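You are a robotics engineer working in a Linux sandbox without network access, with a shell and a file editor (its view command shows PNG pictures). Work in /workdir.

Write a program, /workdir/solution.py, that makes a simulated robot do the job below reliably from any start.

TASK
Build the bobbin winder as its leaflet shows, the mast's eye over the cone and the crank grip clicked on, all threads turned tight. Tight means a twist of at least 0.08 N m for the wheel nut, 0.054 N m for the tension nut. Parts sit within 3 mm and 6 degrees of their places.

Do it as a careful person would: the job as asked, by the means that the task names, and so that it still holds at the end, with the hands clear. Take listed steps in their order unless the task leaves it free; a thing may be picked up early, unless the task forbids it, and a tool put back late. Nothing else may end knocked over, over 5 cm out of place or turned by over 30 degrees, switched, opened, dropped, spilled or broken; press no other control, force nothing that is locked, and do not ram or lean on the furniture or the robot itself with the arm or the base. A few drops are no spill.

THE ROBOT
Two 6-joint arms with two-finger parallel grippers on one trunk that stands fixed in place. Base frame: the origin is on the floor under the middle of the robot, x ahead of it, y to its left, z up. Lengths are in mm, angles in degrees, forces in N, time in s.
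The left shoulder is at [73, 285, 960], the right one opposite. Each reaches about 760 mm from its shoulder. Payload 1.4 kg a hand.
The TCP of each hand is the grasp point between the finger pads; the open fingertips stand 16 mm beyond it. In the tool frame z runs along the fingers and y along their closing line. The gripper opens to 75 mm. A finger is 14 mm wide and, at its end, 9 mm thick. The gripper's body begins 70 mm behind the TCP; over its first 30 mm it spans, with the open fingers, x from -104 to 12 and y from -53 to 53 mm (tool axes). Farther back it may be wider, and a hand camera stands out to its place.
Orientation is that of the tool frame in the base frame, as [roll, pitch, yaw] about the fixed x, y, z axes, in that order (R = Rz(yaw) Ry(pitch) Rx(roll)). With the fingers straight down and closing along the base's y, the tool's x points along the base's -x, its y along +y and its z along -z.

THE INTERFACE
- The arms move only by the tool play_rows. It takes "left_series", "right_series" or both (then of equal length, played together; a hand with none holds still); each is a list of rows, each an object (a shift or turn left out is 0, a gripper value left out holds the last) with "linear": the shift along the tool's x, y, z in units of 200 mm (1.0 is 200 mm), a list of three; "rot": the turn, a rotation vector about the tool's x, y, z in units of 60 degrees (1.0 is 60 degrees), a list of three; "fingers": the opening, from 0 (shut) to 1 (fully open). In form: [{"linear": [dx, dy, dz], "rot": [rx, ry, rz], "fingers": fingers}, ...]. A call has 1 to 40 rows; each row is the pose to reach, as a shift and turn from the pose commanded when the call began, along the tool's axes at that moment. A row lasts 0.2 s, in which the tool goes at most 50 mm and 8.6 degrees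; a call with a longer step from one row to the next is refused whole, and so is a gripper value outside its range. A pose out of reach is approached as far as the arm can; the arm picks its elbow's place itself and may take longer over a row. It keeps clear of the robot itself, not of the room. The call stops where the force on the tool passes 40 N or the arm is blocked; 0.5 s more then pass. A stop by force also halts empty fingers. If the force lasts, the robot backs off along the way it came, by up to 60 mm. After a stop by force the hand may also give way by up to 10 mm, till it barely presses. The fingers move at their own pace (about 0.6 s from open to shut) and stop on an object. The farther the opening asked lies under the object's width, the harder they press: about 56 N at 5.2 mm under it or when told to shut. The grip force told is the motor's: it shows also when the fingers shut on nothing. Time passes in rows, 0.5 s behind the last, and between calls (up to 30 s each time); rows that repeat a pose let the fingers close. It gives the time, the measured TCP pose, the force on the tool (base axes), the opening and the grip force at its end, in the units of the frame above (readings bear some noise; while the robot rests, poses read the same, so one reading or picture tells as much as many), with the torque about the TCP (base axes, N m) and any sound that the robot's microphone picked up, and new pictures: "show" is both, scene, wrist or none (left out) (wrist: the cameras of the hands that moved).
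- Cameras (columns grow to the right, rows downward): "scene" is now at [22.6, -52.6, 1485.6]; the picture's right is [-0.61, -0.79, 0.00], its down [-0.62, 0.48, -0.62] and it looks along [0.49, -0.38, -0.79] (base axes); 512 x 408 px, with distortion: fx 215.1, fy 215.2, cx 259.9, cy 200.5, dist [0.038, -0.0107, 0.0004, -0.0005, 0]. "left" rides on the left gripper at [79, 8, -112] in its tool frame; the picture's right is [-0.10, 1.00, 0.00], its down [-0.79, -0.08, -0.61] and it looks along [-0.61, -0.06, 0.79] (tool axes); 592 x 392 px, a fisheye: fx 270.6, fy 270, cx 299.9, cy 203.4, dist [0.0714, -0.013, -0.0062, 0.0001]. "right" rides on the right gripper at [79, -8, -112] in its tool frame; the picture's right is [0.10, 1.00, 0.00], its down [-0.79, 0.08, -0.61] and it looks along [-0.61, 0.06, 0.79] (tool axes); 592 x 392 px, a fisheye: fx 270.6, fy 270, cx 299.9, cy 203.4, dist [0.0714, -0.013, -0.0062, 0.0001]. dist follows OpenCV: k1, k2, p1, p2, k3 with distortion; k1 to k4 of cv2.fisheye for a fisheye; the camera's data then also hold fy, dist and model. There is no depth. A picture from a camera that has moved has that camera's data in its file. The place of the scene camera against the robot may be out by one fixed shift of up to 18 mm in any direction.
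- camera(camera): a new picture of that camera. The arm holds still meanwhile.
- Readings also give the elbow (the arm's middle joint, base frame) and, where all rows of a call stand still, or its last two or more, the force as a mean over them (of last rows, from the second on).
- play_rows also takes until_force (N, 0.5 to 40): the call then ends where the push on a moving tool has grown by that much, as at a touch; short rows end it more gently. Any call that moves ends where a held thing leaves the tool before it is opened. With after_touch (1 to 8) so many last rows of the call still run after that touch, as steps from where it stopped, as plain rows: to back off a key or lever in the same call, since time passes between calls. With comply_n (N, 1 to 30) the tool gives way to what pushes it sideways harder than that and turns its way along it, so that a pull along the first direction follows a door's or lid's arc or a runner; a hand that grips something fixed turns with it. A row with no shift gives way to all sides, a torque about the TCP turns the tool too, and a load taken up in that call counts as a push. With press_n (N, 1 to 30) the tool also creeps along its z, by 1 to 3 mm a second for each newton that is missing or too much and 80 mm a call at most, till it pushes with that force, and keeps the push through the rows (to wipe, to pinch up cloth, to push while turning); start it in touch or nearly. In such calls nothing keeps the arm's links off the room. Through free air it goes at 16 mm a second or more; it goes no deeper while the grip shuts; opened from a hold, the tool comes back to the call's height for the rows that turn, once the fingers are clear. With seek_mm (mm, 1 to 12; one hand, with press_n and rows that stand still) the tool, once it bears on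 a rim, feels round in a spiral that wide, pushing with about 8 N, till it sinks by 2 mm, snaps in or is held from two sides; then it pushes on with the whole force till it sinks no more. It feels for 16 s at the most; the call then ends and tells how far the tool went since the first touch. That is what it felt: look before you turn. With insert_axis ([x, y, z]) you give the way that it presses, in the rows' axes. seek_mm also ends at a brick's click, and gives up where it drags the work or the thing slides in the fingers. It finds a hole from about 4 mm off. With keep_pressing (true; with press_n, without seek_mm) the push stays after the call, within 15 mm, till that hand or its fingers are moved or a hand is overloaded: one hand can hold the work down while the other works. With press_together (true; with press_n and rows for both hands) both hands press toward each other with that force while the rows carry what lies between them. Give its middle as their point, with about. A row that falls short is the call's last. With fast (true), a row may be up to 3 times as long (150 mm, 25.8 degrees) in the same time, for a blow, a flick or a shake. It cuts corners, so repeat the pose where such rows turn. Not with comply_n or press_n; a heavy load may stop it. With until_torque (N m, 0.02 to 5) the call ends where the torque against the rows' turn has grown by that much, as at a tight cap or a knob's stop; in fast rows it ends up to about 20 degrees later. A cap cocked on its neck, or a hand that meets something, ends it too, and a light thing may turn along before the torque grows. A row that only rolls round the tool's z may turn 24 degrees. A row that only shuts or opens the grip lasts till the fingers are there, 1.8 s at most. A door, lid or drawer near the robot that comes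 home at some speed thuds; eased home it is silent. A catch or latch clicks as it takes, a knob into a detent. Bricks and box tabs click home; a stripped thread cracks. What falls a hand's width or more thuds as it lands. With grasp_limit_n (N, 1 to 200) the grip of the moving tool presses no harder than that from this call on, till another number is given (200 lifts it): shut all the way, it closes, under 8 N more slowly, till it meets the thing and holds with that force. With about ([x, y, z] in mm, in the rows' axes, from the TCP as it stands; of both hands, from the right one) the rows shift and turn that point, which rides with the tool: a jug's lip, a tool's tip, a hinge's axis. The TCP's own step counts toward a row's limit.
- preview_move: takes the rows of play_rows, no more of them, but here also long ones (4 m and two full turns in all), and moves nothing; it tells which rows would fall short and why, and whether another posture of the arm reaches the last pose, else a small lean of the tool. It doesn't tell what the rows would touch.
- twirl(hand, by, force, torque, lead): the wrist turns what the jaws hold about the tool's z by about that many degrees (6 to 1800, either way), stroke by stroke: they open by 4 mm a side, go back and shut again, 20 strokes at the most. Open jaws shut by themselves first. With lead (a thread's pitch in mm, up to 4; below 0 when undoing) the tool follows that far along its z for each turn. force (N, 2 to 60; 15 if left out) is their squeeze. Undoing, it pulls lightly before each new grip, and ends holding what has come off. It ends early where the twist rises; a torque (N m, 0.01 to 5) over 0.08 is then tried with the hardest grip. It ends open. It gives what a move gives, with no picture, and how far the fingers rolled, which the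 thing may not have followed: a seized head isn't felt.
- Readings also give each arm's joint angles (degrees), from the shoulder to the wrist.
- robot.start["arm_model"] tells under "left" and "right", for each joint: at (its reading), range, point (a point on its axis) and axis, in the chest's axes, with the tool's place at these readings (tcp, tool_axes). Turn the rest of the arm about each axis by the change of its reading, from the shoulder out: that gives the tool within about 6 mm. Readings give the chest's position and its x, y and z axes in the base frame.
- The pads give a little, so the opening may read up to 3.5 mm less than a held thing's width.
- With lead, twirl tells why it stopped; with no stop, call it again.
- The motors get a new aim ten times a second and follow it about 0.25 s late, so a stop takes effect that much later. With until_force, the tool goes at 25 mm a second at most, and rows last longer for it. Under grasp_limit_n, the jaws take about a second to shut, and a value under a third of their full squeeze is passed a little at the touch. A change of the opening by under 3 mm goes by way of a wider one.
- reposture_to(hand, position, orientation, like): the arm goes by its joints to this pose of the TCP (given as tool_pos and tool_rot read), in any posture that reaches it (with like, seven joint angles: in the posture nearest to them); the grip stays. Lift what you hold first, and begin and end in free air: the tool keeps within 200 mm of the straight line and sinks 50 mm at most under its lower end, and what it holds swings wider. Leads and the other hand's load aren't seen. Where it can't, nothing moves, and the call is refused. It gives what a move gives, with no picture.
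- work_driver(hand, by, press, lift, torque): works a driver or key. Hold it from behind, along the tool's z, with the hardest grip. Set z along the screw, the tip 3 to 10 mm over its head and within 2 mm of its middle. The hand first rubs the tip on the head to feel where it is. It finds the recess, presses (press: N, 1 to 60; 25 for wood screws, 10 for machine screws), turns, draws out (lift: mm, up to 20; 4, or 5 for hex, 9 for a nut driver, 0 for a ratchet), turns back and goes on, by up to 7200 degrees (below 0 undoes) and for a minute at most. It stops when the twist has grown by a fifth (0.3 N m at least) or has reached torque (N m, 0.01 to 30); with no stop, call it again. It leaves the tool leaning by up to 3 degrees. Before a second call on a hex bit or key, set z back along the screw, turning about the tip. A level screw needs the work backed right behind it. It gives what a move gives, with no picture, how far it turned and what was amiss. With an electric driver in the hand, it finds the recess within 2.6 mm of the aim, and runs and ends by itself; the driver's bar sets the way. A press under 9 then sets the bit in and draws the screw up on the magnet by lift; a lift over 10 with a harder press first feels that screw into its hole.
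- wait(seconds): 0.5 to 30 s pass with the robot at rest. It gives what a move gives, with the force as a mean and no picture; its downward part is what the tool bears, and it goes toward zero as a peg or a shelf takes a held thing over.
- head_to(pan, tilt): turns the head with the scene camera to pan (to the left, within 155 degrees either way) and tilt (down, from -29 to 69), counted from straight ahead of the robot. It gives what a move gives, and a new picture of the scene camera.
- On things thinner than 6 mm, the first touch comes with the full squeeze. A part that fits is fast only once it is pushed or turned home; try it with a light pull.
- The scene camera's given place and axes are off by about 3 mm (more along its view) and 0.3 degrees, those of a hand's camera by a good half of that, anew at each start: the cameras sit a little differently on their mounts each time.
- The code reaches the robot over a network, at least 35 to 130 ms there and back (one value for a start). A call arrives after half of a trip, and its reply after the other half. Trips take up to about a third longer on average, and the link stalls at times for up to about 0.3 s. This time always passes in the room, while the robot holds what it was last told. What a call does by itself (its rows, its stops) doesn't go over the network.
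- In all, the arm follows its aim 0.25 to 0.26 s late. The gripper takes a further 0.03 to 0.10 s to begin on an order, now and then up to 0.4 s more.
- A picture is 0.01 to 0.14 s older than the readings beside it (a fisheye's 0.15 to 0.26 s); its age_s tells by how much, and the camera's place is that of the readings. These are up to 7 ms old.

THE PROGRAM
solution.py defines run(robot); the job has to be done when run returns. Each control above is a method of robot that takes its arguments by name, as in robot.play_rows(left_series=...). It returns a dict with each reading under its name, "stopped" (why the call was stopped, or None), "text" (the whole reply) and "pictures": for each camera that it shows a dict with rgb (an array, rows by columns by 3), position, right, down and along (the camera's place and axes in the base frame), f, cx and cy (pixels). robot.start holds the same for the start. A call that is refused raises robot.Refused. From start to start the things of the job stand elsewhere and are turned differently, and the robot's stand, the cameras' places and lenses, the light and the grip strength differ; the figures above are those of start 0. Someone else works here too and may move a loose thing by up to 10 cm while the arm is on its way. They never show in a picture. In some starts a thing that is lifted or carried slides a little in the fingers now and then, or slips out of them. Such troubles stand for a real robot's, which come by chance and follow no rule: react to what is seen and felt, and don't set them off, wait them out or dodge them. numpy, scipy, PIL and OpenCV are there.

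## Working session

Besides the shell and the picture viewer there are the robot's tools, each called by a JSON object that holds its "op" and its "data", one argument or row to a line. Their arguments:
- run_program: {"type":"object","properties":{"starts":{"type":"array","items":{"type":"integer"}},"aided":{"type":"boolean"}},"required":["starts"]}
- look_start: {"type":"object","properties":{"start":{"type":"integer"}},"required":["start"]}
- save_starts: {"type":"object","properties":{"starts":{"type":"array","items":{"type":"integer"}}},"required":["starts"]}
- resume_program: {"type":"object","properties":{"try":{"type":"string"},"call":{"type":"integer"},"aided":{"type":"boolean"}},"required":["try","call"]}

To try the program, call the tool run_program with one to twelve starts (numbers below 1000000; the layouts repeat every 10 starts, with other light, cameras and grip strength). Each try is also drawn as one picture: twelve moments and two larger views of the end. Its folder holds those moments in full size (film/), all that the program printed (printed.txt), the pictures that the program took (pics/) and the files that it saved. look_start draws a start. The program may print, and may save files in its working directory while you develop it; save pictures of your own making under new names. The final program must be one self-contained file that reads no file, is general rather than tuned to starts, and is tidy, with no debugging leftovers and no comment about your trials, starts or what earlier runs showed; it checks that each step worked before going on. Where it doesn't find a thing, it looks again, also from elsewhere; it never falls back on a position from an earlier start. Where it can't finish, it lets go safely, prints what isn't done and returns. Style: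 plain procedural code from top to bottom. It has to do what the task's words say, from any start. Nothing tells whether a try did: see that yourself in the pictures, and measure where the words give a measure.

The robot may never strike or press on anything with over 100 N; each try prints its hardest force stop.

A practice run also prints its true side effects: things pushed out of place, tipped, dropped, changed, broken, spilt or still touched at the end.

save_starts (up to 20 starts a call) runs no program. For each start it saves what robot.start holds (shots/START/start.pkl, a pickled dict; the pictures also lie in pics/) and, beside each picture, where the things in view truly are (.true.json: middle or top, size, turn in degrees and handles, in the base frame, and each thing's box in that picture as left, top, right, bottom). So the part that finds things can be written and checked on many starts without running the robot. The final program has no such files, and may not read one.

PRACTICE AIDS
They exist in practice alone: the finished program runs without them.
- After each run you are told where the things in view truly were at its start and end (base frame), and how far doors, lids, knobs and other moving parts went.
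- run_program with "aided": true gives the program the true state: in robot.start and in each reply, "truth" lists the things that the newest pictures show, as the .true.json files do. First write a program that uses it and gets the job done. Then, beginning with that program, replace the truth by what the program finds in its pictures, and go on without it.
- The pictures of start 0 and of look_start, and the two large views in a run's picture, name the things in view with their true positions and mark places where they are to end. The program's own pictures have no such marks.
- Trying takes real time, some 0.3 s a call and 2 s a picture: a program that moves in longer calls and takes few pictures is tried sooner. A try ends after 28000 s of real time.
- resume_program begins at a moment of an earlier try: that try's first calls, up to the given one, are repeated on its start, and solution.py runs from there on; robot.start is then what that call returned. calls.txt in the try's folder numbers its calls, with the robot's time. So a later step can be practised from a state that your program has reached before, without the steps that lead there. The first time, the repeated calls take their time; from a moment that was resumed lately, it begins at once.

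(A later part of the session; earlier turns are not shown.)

```bash
cd /workdir; sed -n 400,770p src/h_handle.py
```

```text
    for piece, move, told in ((mast.shape[:2], (0, 0, 0, *2.5 * ray), (1, 1, 0, 1, 1, 1)), (mast.shape[2:], (0, 0, 8, 0, 0, 0), (0, 0, 1, 0, 0, 0))):
        found = fit_along(view, piece, T, np.array([move, swing]), cover)
        trust = base.good * (found.count > 25) * np.clip((found.score - 0.45) / 0.2, 0, 0.7)
        work.correction += trust * np.array(told) * (step_of(inv(T) @ found.T) - work.correction)
    mast.in_hand = mast.in_hand @ motion(work.correction)


def measure(work, touching=False):
    """Corrects the mouth, and the part's pose in the hand, by a new picture; gives the foot's place."""
    view = look(work.hand)
    work.offset, missing = anchor(view, not touching, work.offset)
    above = foot_of(work)[2] > work.clear - 8
    if missing and above:
        raise Trouble("the base isn't where it was")
    if above and work.part.kind == "crank grip":
        sight_crank(view, 40)
    if above and work.part.kind == "seat":
        sight_rod(view)
    sight_held(view, work.part, touching)
    if work.watched:
        sight_from_side(work)
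    work.mouth = work.offset @ mouth_of(work.step)
    return foot_of(work)


def bear_down(work, newtons):
    push_down(work.hand, work.part.in_hand[:3, 3], newtons)


def rub(work, middle, radius, newtons=2.5):
    """Presses the part down and rubs its foot to and fro through this middle, in all directions."""
    beat = np.arange(1, 40)[:, None] * np.pi / 3
    angle = beat / 13 + job.rng.uniform(0, np.pi)
    way = np.hstack([np.cos(angle), np.sin(angle), 0 * angle]) * (beat < beat[-1])
    twist = (3 * radius - 1) * np.sin(beat[:, 0] * 4 / 13) * (work.part.kind == "mast")
    tools = pose(place=radius * np.sin(beat) * way) @ tool_over(work, (*middle[:2], foot_of(work)[2]), twist)
    force_through(work.hand, loaded(work.hand, tools, work.part.in_hand[:3, 3], newtons * (0.2 * np.cos(beat - 0.5) * way - UP)))


def withdraw(work):
    """Lifts the part off the mouth, gently. If it doesn't come, it counts as mounted."""
    relax(work.hand)
    foot = foot_of(work)
    for height in np.linspace(foot[2], work.clear, int((work.clear - foot[2]) / 9) + 2)[1:]:
        press(work.hand, tool_over(work, (*foot[:2], height), turned_by(work)), 3)
        if foot_of(work)[2] < height - 11:
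            set_seat(work.part, inv(work.offset) @ where(work.part))
            raise Trouble(f"the {work.part.kind} is stuck")
    work.part.seat = None


def is_astray(work):
    foot = foot_of(work)
    return norm(foot[:2]) > {"spring": 5.5, "mast": 8}.get(work.part.kind, 12) or foot[2] < work.seat - 7


def has_entered(work):
    if -3.5 < foot_of(work)[2] < -2:
        bear_down(work, 4)
    return foot_of(work)[2] < -3.5 and not (work.part.kind == "mast" and is_astray(work))


def lower_cone(work):
    """The cone's wide mouth needs no search: it is led down by sight and centred on its seat. Tells whether it got there."""
    aim, start = np.zeros(3), foot_of(work)[2] - work.seat
    for height in [h for h in (50, 32, 16, 5) if h < start + 6] + [-1, 4, -1, 4, -1]:
        press(work.hand, tool_over(work, aim + (work.seat + height) * UP), 4)
        foot = measure(work, True)
        if foot[2] - work.seat > height + 8:
            return False
        if height < 0 and norm(foot[:2]) < 1.3:
            break
        aim = np.clip(aim - 0.6 * foot, -4, 4) * (1, 1, 0)
    return True


def lower(work):
    """Lowers the entered part bit by bit; where it snags, it is pressed harder and rubbed.

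    Tells whether it got to its seat or, the first time, so far in that it can be left to drop there.
    """
    kind, snags = work.part.kind, 0
    if kind == "seat":
        set_seat(first("rod"), rod_pose())
        work.mouth = work.offset @ mouth_of(work.step)
    middle = np.clip(0.5 * foot_of(work), -1.5, 1.5) * (1, 1, 0) * (kind != "seat")
    for _ in range(30):
        before = foot_of(work)[2]
        if before - work.seat > 3:
            press(work.hand, tool_over(work, middle + max(before - 9, work.seat - 1) * UP), 3)
            if before - foot_of(work)[2] > 3:
                continue
        bear_down(work, (4 if before - work.seat < 5 else 3) + 2 * snags)
        foot = measure(work, True)
        if foot[2] - work.seat < 1.8 - min(GRIPS[kind][1][0], 0) + 0.5 * snags:
            return not is_astray(work)
        if before - foot[2] < 2:
            snags += 1
            if snags > (3 if foot[2] < -6 else 1):
                return foot[2] < (-14 if kind == "mast" else -8) and not is_astray(work) and work.part.seat is None
            rub(work, middle * (snags % 2 == 0), 1.5 + 0.5 * snags, 2 + 0.5 * snags)
    return False


def has_clicked():
    return [sound for sound in job.heard if sound in ("heard: snap", "heard: pop")][-1:] == ["heard: snap"]


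def click_on(work):
    """Presses the crank grip until it clicks; the wheel may have turned along."""
    for newtons in (4, 8, 14, 22):
        bear_down(work, newtons)
        if has_clicked():
            foot, wheel = measure(work, True), first("wheel")
            set_seat(wheel, wheel.T @ turn("z", heading(apply(inv(wheel.T) @ mouth_of(work.step), foot))))
            return True
    return False


def goes_home(work):
    """Whether the part that is pressed on the mouth has entered, and could then be brought to its seat."""
    return has_entered(work) and {"crank grip": click_on, "cone": lower_cone}.get(work.part.kind, lower)(work)


def turned_by(work):
    """How far the hand has turned clockwise from the start of its stroke."""
    return wrap(work.yaw - heading((inv(work.mouth) @ where(work.part))[:3, 0]) - 80) + 80


def swing(work, place, to, sink=0.0, newtons=0.0, **options):
    """Turns the hand about the nut's axis to this point of its stroke; meanwhile it sinks and presses."""
    share = np.linspace(0, 1, int(abs(to - turned_by(work)) / 7.4) + 2)[1:]
    tools = tool_over(work, place - sink * share[:, None] * UP, to + (turned_by(work) - to) * (1 - share))
    return force_through(work.hand, loaded(work.hand, tools, work.part.in_hand[:3, 3], -newtons * UP), **options)


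def holds_fast(work):
    """Tries with a light pull whether the nut has caught its thread."""
    relax(work.hand)
    before = measure(work, True)
    press(work.hand, shift(0, 0, 9) @ tool(work.hand))
    return measure(work, True)[2] - before[2] < 2.5


def catches(work, middle):
    """Turns the nut that is pressed on the thread by a stroke; tells whether it has caught."""
    rub(work, middle, 1.0)
    swing(work, np.r_[middle[:2], foot_of(work)[2]], work.stroke, newtons=2.5)
    return holds_fast(work)


def tighten(work):
    """Turns the nut that has caught, stroke by stroke, until the twist rises early in a stroke that follows a stop."""
    hand, nut, stopped = work.hand, work.part, False
    relax(hand)
    place = foot_of(work) * (0.5, 0.5, 1)
    for _ in range(int(4500 / work.stroke)):
        set_seat(nut, mouth_of(work.step) @ shift(0, 0, place[2]))
        grip(hand, GRIPS[nut.kind][0] + 10)
        swing(work, place, 0)
        grip(hand, 0, 35)
        if job.arms[hand].width < 0.7 * GRIPS[nut.kind][0]:
            break
        reply = swing(work, place, work.stroke, work.stroke / 360, until_torque=2.5 * work.step.twist)
        if reply["stopped"] and stopped and turned_by(work) < 60 and measure(work, True)[2] - work.seat < 3:
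            return
        stopped, place[2] = bool(reply["stopped"]), max(place[2] - turned_by(work) / 360, work.seat - 0.5)
    raise Trouble(f"the {nut.kind} didn't get tight")


def likeliest(errors, belief):
    """The middle of the densest cluster of weighted errors."""
    near = np.exp(-0.5 * np.sum((errors[:300, None, :2] - errors[:, :2]) ** 2, -1) / 0.7 ** 2) * belief
    weights = near[np.argmax(near.sum(1))]
    return weights @ errors / weights.sum()


def likely_errors(work):
    """Samples of how far the held part's foot may lie from where it seems: mostly along the camera's ray, or where the mast swings."""
    T, along, aside = inv(work.mouth) @ tool(work.hand), 1.2 + 0.3 * work.part.slid, 0.35
    way = unit(foot_of(work) - (T @ mount(work.hand))[:3, 3])
    if work.part.kind == "mast":
        way, along, aside = np.cross(T[:3, 1], UP), along + 0.8, 0.7
    return aside * job.rng.standard_t(3, (2000, 3)) + along * job.rng.standard_t(3, (2000, 1)) * way


def search_mouth(work):
    """Lands the held part on the mouth, and rubs it over the rim where it doesn't drop in; tells whether it went home or caught.

    A picture hardly tells how far along the camera's ray the part lies. The height of a touch does, and each miss
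    rules some errors out.
    """
    hand, twist, errors = work.hand, work.step.twist, likely_errors(work)
    belief, drift = np.ones(len(errors)), np.zeros(3)
    for attempt in range(7):
        follow(hand, way_down(hand, tool_over(work, 5 * UP - drift), 7))
        if not attempt:
            drift = np.clip(0.5 * measure(work), -1.5, 1.5) * (1, 1, 0)
        land(hand, tool_over(work, -drift), work.part.in_hand[:3, 3], 2.5)
        if not twist and goes_home(work):
            return True
        foot = measure(work, True)
        drift = np.clip(drift + 0.4 * foot, -2.5, 2.5) * (1, 1, 0)
        belief = belief * (np.exp(-0.5 * ((foot - work.error + errors)[:, 2] - 0.1) ** 2 / 0.7 ** 2) + 0.1)
        work.error, middle = likeliest(errors, belief), -0.5 * drift
        if twist and norm(foot_of(work)[:2]) < 2 and catches(work, middle):
            return True
        for radius in (2, 2.7) if not twist and foot_of(work)[2] > -5 else ():
            rub(work, middle, radius + 0.2 * attempt)
            if goes_home(work):
                return True
            middle = np.clip(middle - 0.6 * foot_of(work), -3.5, 3.5)
        belief = belief * (1 - 0.6 * np.exp(-0.5 * np.sum((errors - work.error)[:, :2] ** 2, 1) / (0.6 if twist else 1.0) ** 2))
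        work.error = likeliest(errors, belief)
        withdraw(work)
        slide(hand, tool_over(work, work.clear * UP), 14)
        measure(work)
    return False


def put_on(work):
    """Brings the held part to its seat, from where it already is if it has been let go there; a nut only onto its thread."""
    step, job.heard = work.step, []
    if work.part.seat is not None:
        measure(work, True)
        if holds_fast(work) if step.twist else goes_home(work):
            return
        withdraw(work)
    travel(work.hand, tool_over(work, (step.top - step.mouth + work.clear) * UP))
    work.watched = step.kind == "mast" and watch(work)
    measure(work)
    if not (lower_cone if step.kind == "cone" else search_mouth)(work):
        withdraw(work)
        raise Trouble(f"the {step.kind} didn't go on")


def fit_mounted(views, part, step, yaw):
    """Fits of a part that was let go over its place: resting there, and ever higher up."""
    rests = mouth_of(step) @ shift(0, 0, step.rest - step.mouth) @ turn("z", yaw + np.arange(0, 360, 90 if part.kind == "mast" else 360))
    fits = [fit_seated(views, part, T) for T in rests]
    best = np.argmax([found.score + 0.05 * (found is fits[0]) for found in fits])
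    return [fits[best]] + [fit_seated(views, part, rests[best] @ shift(0, 0, rise)) for rise in np.arange(3, 2 + step.mouth - step.rest, 3)]


def is_seated(part, step, views):
    """Looks from up to three sides whether the part that was let go sits in its place; if not, notes where it is."""
    yaw = 90 * np.round(yaw_on_base(part.T) / 90) if part.kind == "mast" else yaw_on_base(part.T)
    rest, tall = mouth_of(step) @ shift(0, 0, step.rest - step.mouth) @ turn("z", yaw), part.kind in ("rod", "cone", "mast")
    part.unseen = False
    for count in (1, 2, 3):
        set_seat(part, rest)
        if len(views) < count:
            views.append(look_at(middle_of(part), 200 + 40 * tall, HANDS, views, [part], 1 - 0.35 * tall))
        anchor(views[-1])
        if count > 1 or part.kind not in ("rod", "mast"):
            fits = fit_mounted(views, part, step, yaw)
            best = max(fits, key=lambda found: found.score + 0.12 * (found is fits[0]))
            if best.score > 0.42 and norm((best.T - rest)[:3, 3]) < (2 if part.kind == "cone" else 2.5):
                set_seat(part, best.T)
                return True
    guesses = []
    for T, doubt, search in [(best.T, 0.5, 0)] + [(rest, 8, 16)] * (not tall):
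        suppose(part, T, doubt)
        guesses.append(judge(views, part, search))
    best = max(guesses, key=lambda guess: guess.rating)
    if best.rating > 0.52:
        set_seat(part, best.T)
        return norm((best.T - rest)[:3, 3]) < 2
    job.unknown = [(s, 0.0) for s in placed(part.shape, rest)]
    try:
        find_again(part)
    except Trouble:
        if tall:
            part.T, part.unseen = rest, True
            raise
        print(f"The {part.kind} shows poorly in its place, and nowhere else.")
        set_seat(part, rest)
    finally:
        job.unknown = []
    return part.seat is not None


def eye_is_over_cone(mast):
    return abs(yaw_on_base(mast.T)) < 45


def fit_on(part, step):
    """One attempt at a step of the leaflet; tells whether the part then sits in its place."""
    hand = next((hand for hand in HANDS if job.arms[hand].holds is part), None)
    if not hand and part.unseen and part.T is not None and norm((part.T - mouth_of(step))[:2, 3]) < 20:
        seated = is_seated(part, step, []) and not step.twist
    else:
        if step.host == "wheel" and not hand:
            inspect_crank()
        work = plan_work(hand or fetch(part, step), part, step)
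        put_on(work)
        if step.twist:
            tighten(work)
        set_seat(part, mouth_of(step) @ shift(0, 0, work.seat) @ turn("z", work.yaw))
        let_go(work.hand)
        seated = step.kind == "crank grip" and has_clicked() or is_seated(part, step, [look(work.hand)])
    recalibrate()
    if step.kind == "crank grip":
        return seated and has_clicked()
    return seated and (step.kind != "mast" or eye_is_over_cone(part))


def recover(keep=None):
    """Gets both hands clear after trouble, and free of any part but keep."""
    for hand, arm in job.arms.items():
        part = arm.holds
        try:
            if part and part.seat is None and has_hold(hand):
                if part is not keep:
                    put_away(hand)
            elif part or not is_parked(hand):
                let_go(hand)
        except Trouble as trouble:
            print(f"The {hand} hand didn't get clear: {trouble}")


def do_step(step):
    part = next(thing for thing in job.things if thing.kind == step.kind and not thing.done)
    for job.attempt in range(14):
        set_room(job.bench, job.leaflet, job.wall, max(7.0 - job.attempt, 2.0))
        try:
            if job.attempt:
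                find_base_again()
            part.done = fit_on(part, step)
            if part.done:
                return
        except Trouble as trouble:
            print(f"Trying the {step.kind} again: {trouble}")
            recover(part if job.attempt % 2 == 0 or part.kind == "rod" else None)
    raise Trouble(f"the {step.kind} could not be fitted")


def get_ready():
    for job.attempt in range(4):
        try:
            find_parts(survey_room())
            job.unknown = []
            return
        except Trouble as trouble:
            print(f"Looking round again: {trouble}")
            recover()
    raise Trouble("the work place could not be surveyed")


def run(robot):
    to_do = list(STEPS)
    try:
        wake(robot)
        get_ready()
        while to_do:
            do_step(to_do[0])
            to_do.pop(0)
    except Trouble as trouble:
        print(f"Not done ({trouble}):", ", ".join(step.kind for step in to_do))
        recover()
    for hand in HANDS:
        try:
            park(hand)
        except Trouble as trouble:
            print(f"The {hand} hand isn't parked: {trouble}")
```

```bash
cd /workdir; cat src/a_geometry.py src/b_kit.py; cat src/e_room.py
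```

```text
"""Builds the bobbin winder in the order of its leaflet.

The head camera finds the bench and the winder's base. The hand cameras find the parts by fitting
their outlines, and the same fits calibrate the soft arms. Lengths are in mm; poses are 4 x 4
matrices in the robot's base frame.
"""
from types import SimpleNamespace as Record

import cv2
import numpy as np
from numpy.linalg import inv, norm
from scipy.spatial.transform import Rotation

HANDS = ("left", "right")
TABLE = 740.0
UP = np.array([0.0, 0.0, 1.0])

job = Record()      # all that is known about the robot, the room and the parts during a run


# ------------------------------------------------------------------ geometry

def unit(v):
    return v / np.maximum(norm(v, axis=-1, keepdims=True), 1e-9)


def pose(rotation=np.eye(3), place=(0, 0, 0)):
    rotation, place = np.asarray(rotation, float), np.asarray(place, float)
    T = np.zeros(np.broadcast_shapes(rotation.shape[:-2], place.shape[:-1]) + (4, 4))
    T[..., :3, :3], T[..., :3, 3], T[..., 3, 3] = rotation, place, 1
    return T


def shift(x, y, z):
    return pose(place=np.stack(np.broadcast_arrays(x, y, z), -1))


def turn(axis, degrees):
    """The pose of a turn about the x, y or z axis."""
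    angle = np.radians(degrees)
    i, j = {"x": (1, 2), "y": (2, 0), "z": (0, 1)}[axis]
    T = np.tile(np.eye(4), np.shape(angle) + (1, 1))
    T[..., i, i] = T[..., j, j] = np.cos(angle)
    T[..., j, i], T[..., i, j] = np.sin(angle), -np.sin(angle)
    return T


def motion(step):
    """The pose of six numbers: a rotation vector in degrees and a shift."""
    step = np.asarray(step, float)
    return pose(Rotation.from_rotvec(step[..., :3], degrees=True).as_matrix(), step[..., 3:])


def step_of(T):
    """The six numbers of a pose; the inverse of motion."""
    return np.concatenate([Rotation.from_matrix(T[..., :3, :3]).as_rotvec(degrees=True), T[..., :3, 3]], -1)


def apply(T, points):
    return np.asarray(points, float) @ np.swapaxes(T[..., :3, :3], -1, -2) + (
        T[..., None, :3, 3] if T.ndim > 2 else T[:3, 3])


def heading(v):
    return np.degrees(np.arctan2(v[..., 1], v[..., 0]))


def lean(T):
    """The angle between a pose's z axis and the vertical."""
    return np.degrees(np.arccos(np.clip(T[..., 2, 2], -1, 1)))


def wrap(degrees):
    return (degrees + 180) % 360 - 180


def aligned(a, b):
    """The shortest turn that takes direction a to direction b."""
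    axis = np.cross(unit(a), unit(b))
    return motion(np.r_[unit(axis) * np.degrees(np.arctan2(norm(axis), unit(a) @ unit(b))), 0, 0, 0])


def solid(profile, bore=0.0, at=np.eye(4), half=(0, 0), shows=True):
    """A turned body from (radius, height) pairs; with half, a slab with corners of that radius."""
    profile = np.array(profile, float)
    return Record(r=profile[:, 0], z=profile[:, 1], bore=bore, T=at, half=np.array(half, float), shows=shows)


def box(low, high):
    middle, half = np.add(low, high) / 2, np.subtract(high, low) / 2
    return solid([(0.1, low[2]), (0.1, high[2])], at=shift(middle[0], middle[1], 0), half=half[:2])


def bar(start, end, radius):
    along = np.subtract(end, start, dtype=float)
    return solid([(radius, 0), (radius, norm(along))], at=shift(*start) @ aligned(UP, along))


# ------------------------------------------------------------------ the kit

# Places on the winder's base, in its own frame.
PLATE = 20.0
AXLE, PIN, POST, HOLE, SOCKET = (52.0, 0.0), (108.2, 0.0), (-25.0, -25.0), (-95.0, -5.0), (-40.0, 33.0)
AXLE_TOP, PIN_TOP, POST_TOP, COLLAR_TOP, SOCKET_TOP = 57.0, 33.0, 64.2, 31.8, 30.0
CRANK, CRANK_TOP = (32.0, 0.0), 23.1       # the crank pin, on the wheel
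MAST_FOOT, MAST_TOP, MAST_EYE = 44.0, 155.5, np.subtract(HOLE, SOCKET)
STAND = 13.0        # the height of the board's stands


def ring(radius, height, bore):
    return [solid([(radius, 0.7), (radius, height)], bore)]


SHAPES = {
    "base": [solid([(12.4, 2.4), (12.4, PLATE)], half=(117.6, 37.6)),
             solid([(4.65, PLATE - 0.02), (4.65, PLATE + 0.02)], 4.6, shift(*HOLE, 0)),
             solid([(8, PLATE), (8, COLLAR_TOP), (2.8, COLLAR_TOP), (2.8, POST_TOP - 0.6), (2.2, POST_TOP)], at=shift(*POST, 0)),
             solid([(4, PLATE), (4, 51), (3, 51), (3, AXLE_TOP - 0.6), (2.4, AXLE_TOP)], at=shift(*AXLE, 0)),
             solid([(2.9, PLATE), (2.9, PIN_TOP)], at=shift(*PIN, 0)),
             solid([(2, PLATE), (2, SOCKET_TOP)], at=shift(*SOCKET, 0), half=(6.7, 6.7)),
             solid([(0.2, SOCKET_TOP - 0.02), (0.2, SOCKET_TOP + 0.02)], 0.1, shift(*SOCKET, 0), half=(4.4, 4.4))],
    "board": [solid([(0.1, 0.5), (0.1, 6)], half=(90, 25))] + [box((x - 6, -6, 6), (x + 6, 6, STAND)) for x in (-60, 0, 60)],
    "block": [solid([(0.1, 0.5), (0.1, 22)], half=(46, 22))],
    "washer": ring(10.7, 5, 4.5),
    "wheel": [solid([(41.7, 1), (41.7, 9.9), (12.9, 9.9), (12.9, 26)], 4.2),
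              solid([(2.45, 9.9), (2.45, CRANK_TOP)], at=shift(*CRANK, 0))],
    "wheel nut": ring(10.9, 11, 3.3),
    "crank grip": [solid([(5.9, 0.4), (5.9, 12), (8.3, 21.9), (8.4, 29.8), (4.9, 34)])],
    "spindle": [solid([(12.5, 0), (12.5, 2.5), (8.9, 2.5), (8.9, 22.4), (2.7, 22.4), (2.7, 37)])],
    "tyre": ring(13.5, 9, 9.5),
    "bobbin": [solid([(10.1, 0.7), (10.1, 1.4), (4.5, 1.4), (4.5, 11.3), (10.1, 11.3), (10.1, 12)], 3.1)],
    "disc": [solid([(6, 0), (13.2, 2.8), (13.2, 3.7), (6, 5)], 3.1)],
    "spring": ring(5.4, 16, 4.0),
    "tension nut": ring(8.7, 10, 3.5),
    "rod": [solid([(4.4, 0), (4.4, 13), (3, 13), (3, 85)])],
    "seat": [solid([(22.9, 0.6), (22.9, 3.1), (11.3, 3.1), (9.5, 28)], 3.2)],
    "cone": [solid([(20.1, 0), (18.3, 5.5), (17.45, 30), (15.2, 60), (13.5, 83.7), (12.35, 86.2), (12.35, 95)], 8.2)],
    "mast": [box((-4, -4, 0), (4, 4, MAST_FOOT)), bar((0, 0, MAST_FOOT), (0, 0, MAST_TOP), 2),
             bar((0, 0, MAST_TOP), (*0.9 * MAST_EYE, MAST_TOP), 2), solid([(7, -1.6), (7, 1.6)], 3.8, shift(*MAST_EYE, MAST_TOP))],
}

# The cone's orange thread, and the white collar that hides some of it.
WINDING = [solid([(18.2, 5.85), (17.35, 30), (15, 60), (13.3, 83.7), (12.25, 86.2)]), solid([(12.25, 86), (12.25, 95)], shows=False)]

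# Colours, as logarithms: how much lighter (0 for any lightness), redder and yellower than the table.
WOOD, BRASS, STEEL, BLACK = (0, 0.29, 0.37), (0, 0.25, 0.84), (0.25, 0, 0), (-0.65, 0, 0)
LOOKS = {"board": WOOD, "block": WOOD, "washer": BRASS, "wheel": (0, 1.02, 0.07), "wheel nut": BLACK, "crank grip": WOOD,
         "spindle": STEEL, "tyre": BLACK, "bobbin": (0, -0.26, -0.12), "disc": (0.4, 0.02, 0.01), "spring": STEEL,
         "tension nut": BRASS, "rod": (0, 0.05, 0.03), "seat": (0.4, 0.01, 0.05), "cone": (0, 0.62, 0.81), "mast": (0, 0, 0)}


WEIGHTS = {"wheel": 0.6, "spindle": 0.5, "mast": 0.35, "rod": 0.2, "cone": 0.25}      # N; the other parts weigh little


def placed(shape, T):
    return [Record(**{**vars(s), "T": T @ s.T}) for s in shape]


def step(kind, host, at, mouth, rest, top=None, twist=0.0):
    """A step of the leaflet: on its host, the part enters at the height mouth and comes to rest; top is the host's highest point there."""
    return Record(kind=kind, host=host, at=at, mouth=mouth, rest=rest, top=top or mouth, twist=twist)


STEPS = [step("washer", "base", AXLE, AXLE_TOP, PLATE),
         step("wheel", "base", AXLE, AXLE_TOP, 25.0),
         step("wheel nut", "base", AXLE, AXLE_TOP, 51.0, twist=0.08),
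         step("crank grip", "wheel", CRANK, CRANK_TOP, 10.0),
         step("spindle", "base", PIN, PIN_TOP, PLATE),
         step("tyre", "spindle", (0, 0), 22.4, 4.0, top=37.0),
         step("bobbin", "spindle", (0, 0), 37.0, 22.4),
         step("disc", "base", POST, POST_TOP, 32.0),
         step("disc", "base", POST, POST_TOP, 37.0),
         step("spring", "base", POST, POST_TOP, 42.0),
         step("tension nut", "base", POST, POST_TOP, 58.0, twist=0.054),
         step("rod", "base", HOLE, PLATE, 6.0),
         step("seat", "rod", (0, 0), 85.0, 14.0),
         step("cone", "rod", (0, 0), 85.0, 18.0),
         step("mast", "base", SOCKET, SOCKET_TOP, 6.0)]

# ------------------------------------------------------------------ the room

LEAFLET_WIDTH, LEAFLET_LEAN = 416.0, 20.0
LEAFLET = [solid([(0.1, 0), (0.1, 312)], at=turn("y", LEAFLET_LEAN) @ shift(1.5, 0, 0), half=(1.5, LEAFLET_WIDTH / 2))]
TRUNK = [(box((-250, -400, 800), (165, 400, 855)), 8.0)] + [
    (solid([(55, -110), (55, 40)], at=shift(*shoulder(hand))), 8.0) for hand in HANDS]


def flat_map(view, frame, xs, ys):
    """The picture laid on a grid in the frame's xy plane, as log colours; NaN where it shows nothing."""
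    x, y = np.meshgrid(xs, ys, indexing="ij")
    uv = pixels(view, apply(frame, np.stack([x, y, 0 * x], -1)))
    return np.where(shown(view, uv)[..., None], np.log(sample(view.rgb, uv).astype(np.float32) + 10), np.nan)


def band(grey, rows, columns):
    """For each cell, the mean over a rectangle that is given relative to it."""
    mean = cv2.blur(grey, (columns[1] - columns[0], rows[1] - rows[0]))
    return np.roll(mean, (-(rows[0] + rows[1]) // 2, -(columns[0] + columns[1]) // 2), (0, 1))


def best_place(view, centre, yaws, reach, rate, z=0.0):
    """The level pose round centre that rate likes best; rate gets a grey map with cells of 4 mm."""
    grid, best = np.arange(-reach - 300, reach + 300, 4.0), (-np.inf, None)
    for yaw in yaws:
        frame = shift(centre[0], centre[1], TABLE) @ turn("z", yaw)
        grey = flat_map(view, frame @ shift(0, 0, z), grid, grid).mean(2)
        scores = rate(np.nan_to_num(grey, nan=np.nanmedian(grey)).astype(np.float32))[75:-75, 75:-75]
        i, j = np.unravel_index(np.argmax(scores), scores.shape)
        if scores[i, j] > best[0]:
            best = scores[i, j], frame @ shift(grid[i + 75], grid[j + 75], 0)
    return best


def rate_base(grey):
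    """A dark, even plate of 260 x 100 mm with something lighter on all sides."""
    inside = np.maximum.reduce([band(grey, (a, a + 15), (-10, 10)) for a in (-30, -15, 0, 15)])
    sides = [band(grey, (a, a + 28), c) for a in (-28, 0) for c in ((-19, -15), (15, 19))]
    sides += [band(grey, r, (-10, 10)) for r in ((-39, -35), (35, 39))]
    steps = np.minimum(np.array(sides) - inside, 0.5)
    return steps.mean(0) + steps.min(0)


def rate_leaflet(grey):
    """The light foot of the leaflet, with the darker table before it."""
    steps = [band(grey, (0, 3), (c, c + 26)) - band(grey, (-3, 0), (c, c + 26)) for c in range(-52, 52, 26)]
    return np.minimum(steps, 0.7).mean(0)


def rises(views, frame, xs, ys, axis):
    """Along one axis of a grid, how much lighter all pictures together get over four cells."""
    greys = [np.moveaxis(flat_map(view, frame, xs, ys).mean(2), axis, 0) for view in views]
    return np.pad(sum(np.clip(np.nan_to_num(grey[4:] - grey[:-4]), -0.4, 0.4).sum(1) for grey in greys), 2)


def settle_leaflet(views, leaflet):
    """Moves the leaflet to where its light foot and its two sides show."""
    xs, ys, half = np.arange(-40, 30, 1.0), np.arange(-340, 340, 2.0), int(LEAFLET_WIDTH / 4)
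    frames = leaflet @ turn("z", np.arange(-3, 3.1, 0.5))
    foot = np.array([rises(views, frame, xs, np.arange(-180, 181, 5.0), 0) for frame in frames])
    i, j = np.unravel_index(np.argmax(foot), foot.shape)
    leaflet = frames[i] @ shift(xs[j], 0, 0)
    sides = rises(views, leaflet @ turn("y", LEAFLET_LEAN - 90), np.arange(10, 150, 4.0), ys, 1)
    return leaflet @ shift(0, ys[half:][np.argmax(sides[:-2 * half] - sides[2 * half:])], 0)


def find_tape(view):
    """The bench's frame: on the rightmost yellow tape, with x along it and away from the robot."""
    ys, found = np.arange(-700, 500, 3.0), []
    for yaw in np.arange(-85, 85, 1.0):
        r, g, b = np.moveaxis(flat_map(view, turn("z", yaw) @ shift(0, 0, TABLE), np.arange(200, 900, 8.0), ys), 2, 0)
        yellow = np.nan_to_num(g - b - abs(r - g))
        ridge = np.clip(yellow - np.maximum(np.roll(yellow, 5, 1), np.roll(yellow, -5, 1)), -0.02, 0.25).mean(0)
        found += [(score, yaw, y) for score, y in zip(np.convolve(ridge, [0.25, 0.5, 0.25], "same"), ys) if score > 0.02]
    score, yaw, y = max(found, default=(0, 0, 0))
    score, yaw, y = max([f for f in found if f[0] > 0.6 * score and f[2] < y - 300] or [(score, yaw, y)])
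    return score, turn("z", yaw) @ shift(0, y, TABLE)


def find_bench(view):
    """The poses of the bench (level with the leaflet's foot), the leaflet and the base, or None."""
    tape_score, bench = find_tape(view)
    yaw = heading(bench[:3, 0])
    leaflet_score, leaflet = max((best_place(view, apply(bench, (x, -250, 0)), yaw + np.arange(-7, 8), 100, rate_leaflet)
                                  for x in (550, 700, 850)), key=lambda found: found[0])
    leaflet = settle_leaflet([view], leaflet)
    bench = bench @ shift((inv(bench) @ leaflet)[0, 3], 0, 0)
    _, base = best_place(view, apply(bench, (-170, -220, 0)), range(0, 180, 5), 140, rate_base, 15)
    base_score, base = best_place(view, base[:3, 3], heading(base[:3, 0]) + np.arange(-4, 5), 16, rate_base, 15)
    return (bench, leaflet, base) if tape_score > 0.04 and leaflet_score > 0.3 and base_score > 0.25 else None


def find_wall(views, bench):
    """How far right of the tape the table meets the side wall."""
    ys, steps = np.arange(-650, -550, 2.0), 0
    for view in views:
        grey = flat_map(view, bench, np.arange(-380, 120, 5.0), ys).mean(2)
        steps = steps + np.clip(np.nan_to_num(np.roll(grey, 3, 1) - np.roll(grey, -3, 1)), -0.3, 0.3).sum(0)
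    return -ys[4:-4][np.argmax(np.convolve(steps, np.ones(5), "same")[4:-4])]


def set_room(bench, leaflet, wall, doubt):
    """Notes the fixed obstacles, each with a padding for the doubt about its place."""
    job.bench, job.leaflet, job.wall = bench, leaflet, wall
    other_leaflet = [solid([(0.1, 0), (0.1, 312)], at=turn("y", LEAFLET_LEAN) @ shift(1.5, 380, 0), half=(1.5, 300))]
    job.room = [(box((-400, -1200, 700), (1500, 1200, TABLE)), 0.0), *TRUNK,
                (placed([box((-1500, -wall - 200, -100), (900, -wall, 900))], bench)[0], doubt),
                (placed(LEAFLET, leaflet)[0], doubt - 5), (placed(other_leaflet, bench)[0], 22.0)]


def sight_gaps(eyes, target, slabs):
    """How narrowly the line from each eye to the target passes the obstacles."""
    share = np.linspace(0.1, 0.88, 20)[:, None]
    return clearance(eyes[..., None, :] + share * (target - eyes[..., None, :]), np.zeros(20), slabs, 15.0).min(-1)


def viewpoints(hand, target, distances, parked=True, aside=60):
    """Free tool poses from which the hand's camera shows the target above the fingers."""
    distance, tilt, yaw = (a.ravel() for a in np.meshgrid(distances, range(-30, 50, 10), range(-aside, aside + 1, 15)))
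    middle = apply(job.arms[hand].mount, unit(np.array([0, -0.38, 1])) * distance[:, None])
    tools = shift(*target) @ pointing(heading(target - shoulder(hand)) + yaw, tilt) @ pose(place=-middle)
    tools = tools[gaps_at(hand, tools, 75, obstacles(hand, parked=parked), load_of(hand)).min(-1) > 25]
    return tools[sight_gaps((tools @ mount(hand))[:, :3, 3], target, slabs_of(TRUNK)) > 0] if len(tools) else tools


def rate_views(hand, target, distance, before, skip, steepness):
    """Viewpoints and their costs: best from this distance, this steeply, and not as in the pictures before."""
    tools = viewpoints(hand, target, distance * np.array([1, 1.2, 1.5, 1.9]))
    if not len(tools):
        return tools, np.zeros(0)
    eyes = (tools @ mount(hand))[:, :3, 3]
    away = unit(eyes - target)
    cost = norm(eyes - target, axis=1) / distance + 1.2 * abs(steepness - away[:, 2]) + (joints_for(hand, tools)[:, 5] / 130) ** 2
    cost += np.maximum(10 - sight_gaps(eyes, target, obstacles(skip=skip, room=False)), 0) / 8
    for view in before:
        cost += np.maximum(0.7 - norm(away - unit(view.T[:3, 3] - target), axis=1), 0) * 2
    return tools, cost + job.rng.uniform(0, 0.15 * job.attempt, len(cost))


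def look_at(target, distance, hands=HANDS, before=(), skip=(), steepness=1.0):
    """A picture of the target from the hand that sees it best."""
    options = [(cost + 0.15 * is_parked(hand), hand, T) for hand in hands
               for T, cost in zip(*rate_views(hand, target, distance, before, skip, steepness))]
    if not options:
        raise Trouble("no hand can look at that place")
    _, hand, T = min(options, key=lambda option: option[0])
    travel(hand, T, None if job.arms[hand].holds else 75)
    return look(hand)


def scan_bench():
    """Pictures that cover the bench between the leaflet, the wall and the other kit."""
    targets = [apply(job.bench, (x, y, 10)) for y, xs in zip(np.linspace(30, 110 - job.wall, 3), [(-130, -320), (-320, -130), (-70, -300)])
               for x in xs]
    return [look_at(target, 270) for target in targets]


def others(thing, near, reach=260):
    """The solids of the other things round a place."""
    return [s for t in job.things if t is not thing and t.T is not None and norm(where(t)[:2, 3] - near[:2]) < reach
            for s in placed(t.shape, where(t))]


def sight_base(view, search=0.0, keep=True):
    """Fits the base in a picture, widening the search as needed, and keeps a good fit for the calibration."""
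    base, cover = job.base, others(job.base, job.base.T[:3, 3])
    found = fit(view, base.shape, base.T, (0.6, 0.6, 0.6, 3, 3, 2), 0, cover)
    if search > 0 or found.score < 0.55 and found.count > 70:
        guesses = ([np.eye(4)] if not search else turn("z", np.arange(-24, 25, 3)) if search > 60 else
                   [turn("z", a) @ shift(0, 0, z) for a in (-6, -3, 0, 3, 6) for z in (-12, 0, 12)])
        again = fit(view, base.shape, base.T, (3, 3, 4, 30, 30, 12), search or 8, cover if search < 60 else (), guesses)
        found = again if again.score > found.score + 0.02 else found
    found.good = found.score > 0.5 and found.count > 70
    if found.good and keep:
        remember(found, base)
    return found


def where(thing):
    for hand, arm in job.arms.items():
        if arm.holds is thing:
            return tool(hand) @ thing.in_hand
    return thing.T


def calibrate_arm(hand):
    """Looks at the base from several sides; gives the pictures."""
    spots, views, been = viewpoints(hand, job.base.T[:3, 3], (230, 300, 380, 470)), [], []
    if not len(spots):
        return views
    distance = norm(spots[:, :3, 3] - job.base.T[:3, 3], axis=1)
    distance, joints = distance + job.rng.uniform(0, 60 * job.attempt, len(spots)), joints_for(hand, spots)
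    been.append(np.argmin(abs(distance - 220) + 3 * abs(joints[:, 5]) + abs(lean(spots) - 170)))
    for _ in range(5):
        been.append(np.argmax(norm(joints[:, None] - joints[been], axis=2).min(1) - 0.15 * distance))
    for spot in spots[been[:1] + sorted(been[1:], key=lambda i: joints[i, 5])]:
        travel(hand, spot, 75)
        view = look(hand)
        fingers = fit_fingers(view)
        if fingers.score > 0.45:
            remember(fingers)
        known = sum(s.hand == hand and s.site is job.base for s in job.sightings)
        if not any(s.site for s in job.sightings):
            job.base.T = max((job.base.T @ turn("z", a) for a in (0, 180)),
                             key=lambda T: fit(view, job.base.shape, T, (3, 3, 4, 30, 30, 10), 45).score)
        sight_base(view, 45 if known < 2 else 20)
        calibrate()
        views.append(view)
    return views


def new_thing(kind, T=None):
    thing = Record(kind=kind, shape=SHAPES[kind], T=T, doubt=None, seat=None, unseen=False, done=False, turning=None, missed=[])
    job.things.append(thing)
    return thing


def wake(robot):
    """Takes over the robot's start readings and draws both arms back."""
    vars(job).clear()
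    vars(job).update(robot=robot, things=[], sightings=[], heard=[], room=TRUNK, unknown=[], attempt=0, rng=np.random.default_rng(0), arms={
        hand: Record(q=None, aim=None, play=0.0, fault=USUAL_FAULT, holds=None) for hand in HANDS})
    note_readings(robot.start)
    for hand, arm in job.arms.items():
        arm.mount = inv(arm.aim) @ camera_pose(robot.start["pictures"][hand])
    for hand in HANDS:
        take_over(hand)
    for hand in HANDS:
        slide(hand, parking(hand), 25)


def survey_room():
    """Finds the bench and the base with the head camera, then calibrates both arms on the base."""
    first, job.things, job.sightings = job.robot.start["head pan, tilt"][0], [], []
    for pan, tilt in ((first, 55), (first - 20, 50), (first + 20, 50), (0, 45)):
        scene = view_of(call("head_to", pan=pan, tilt=tilt)["pictures"]["scene"])
        found = find_bench(scene)
        if found:
            break
    else:
        raise Trouble("the bench and the winder's base were not found")
    bench, leaflet, base = found
    wall = find_wall([scene], bench)
    set_room(bench, leaflet, wall, 25.0)
    job.base, views = new_thing("base", base), []
    job.unknown = [(placed([box((-430, -wall, 0), (0, 150, 80))], bench)[0], 0.0)]
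    for hand in sorted(HANDS, key=lambda h: norm(shoulder(h) - base[:3, 3])):
        views += calibrate_arm(hand)[:1]
    for view in scan_bench():
        sight_base(view, 20)
        views.append(view)
    calibrate()
    for view in views:
        view.T = eye_of(view)
    offset = shift(*(job.base.T - base)[:3, 3])
    set_room(offset @ bench, settle_leaflet(views, offset @ leaflet), find_wall(views, offset @ bench), 7.0)
    return views
```

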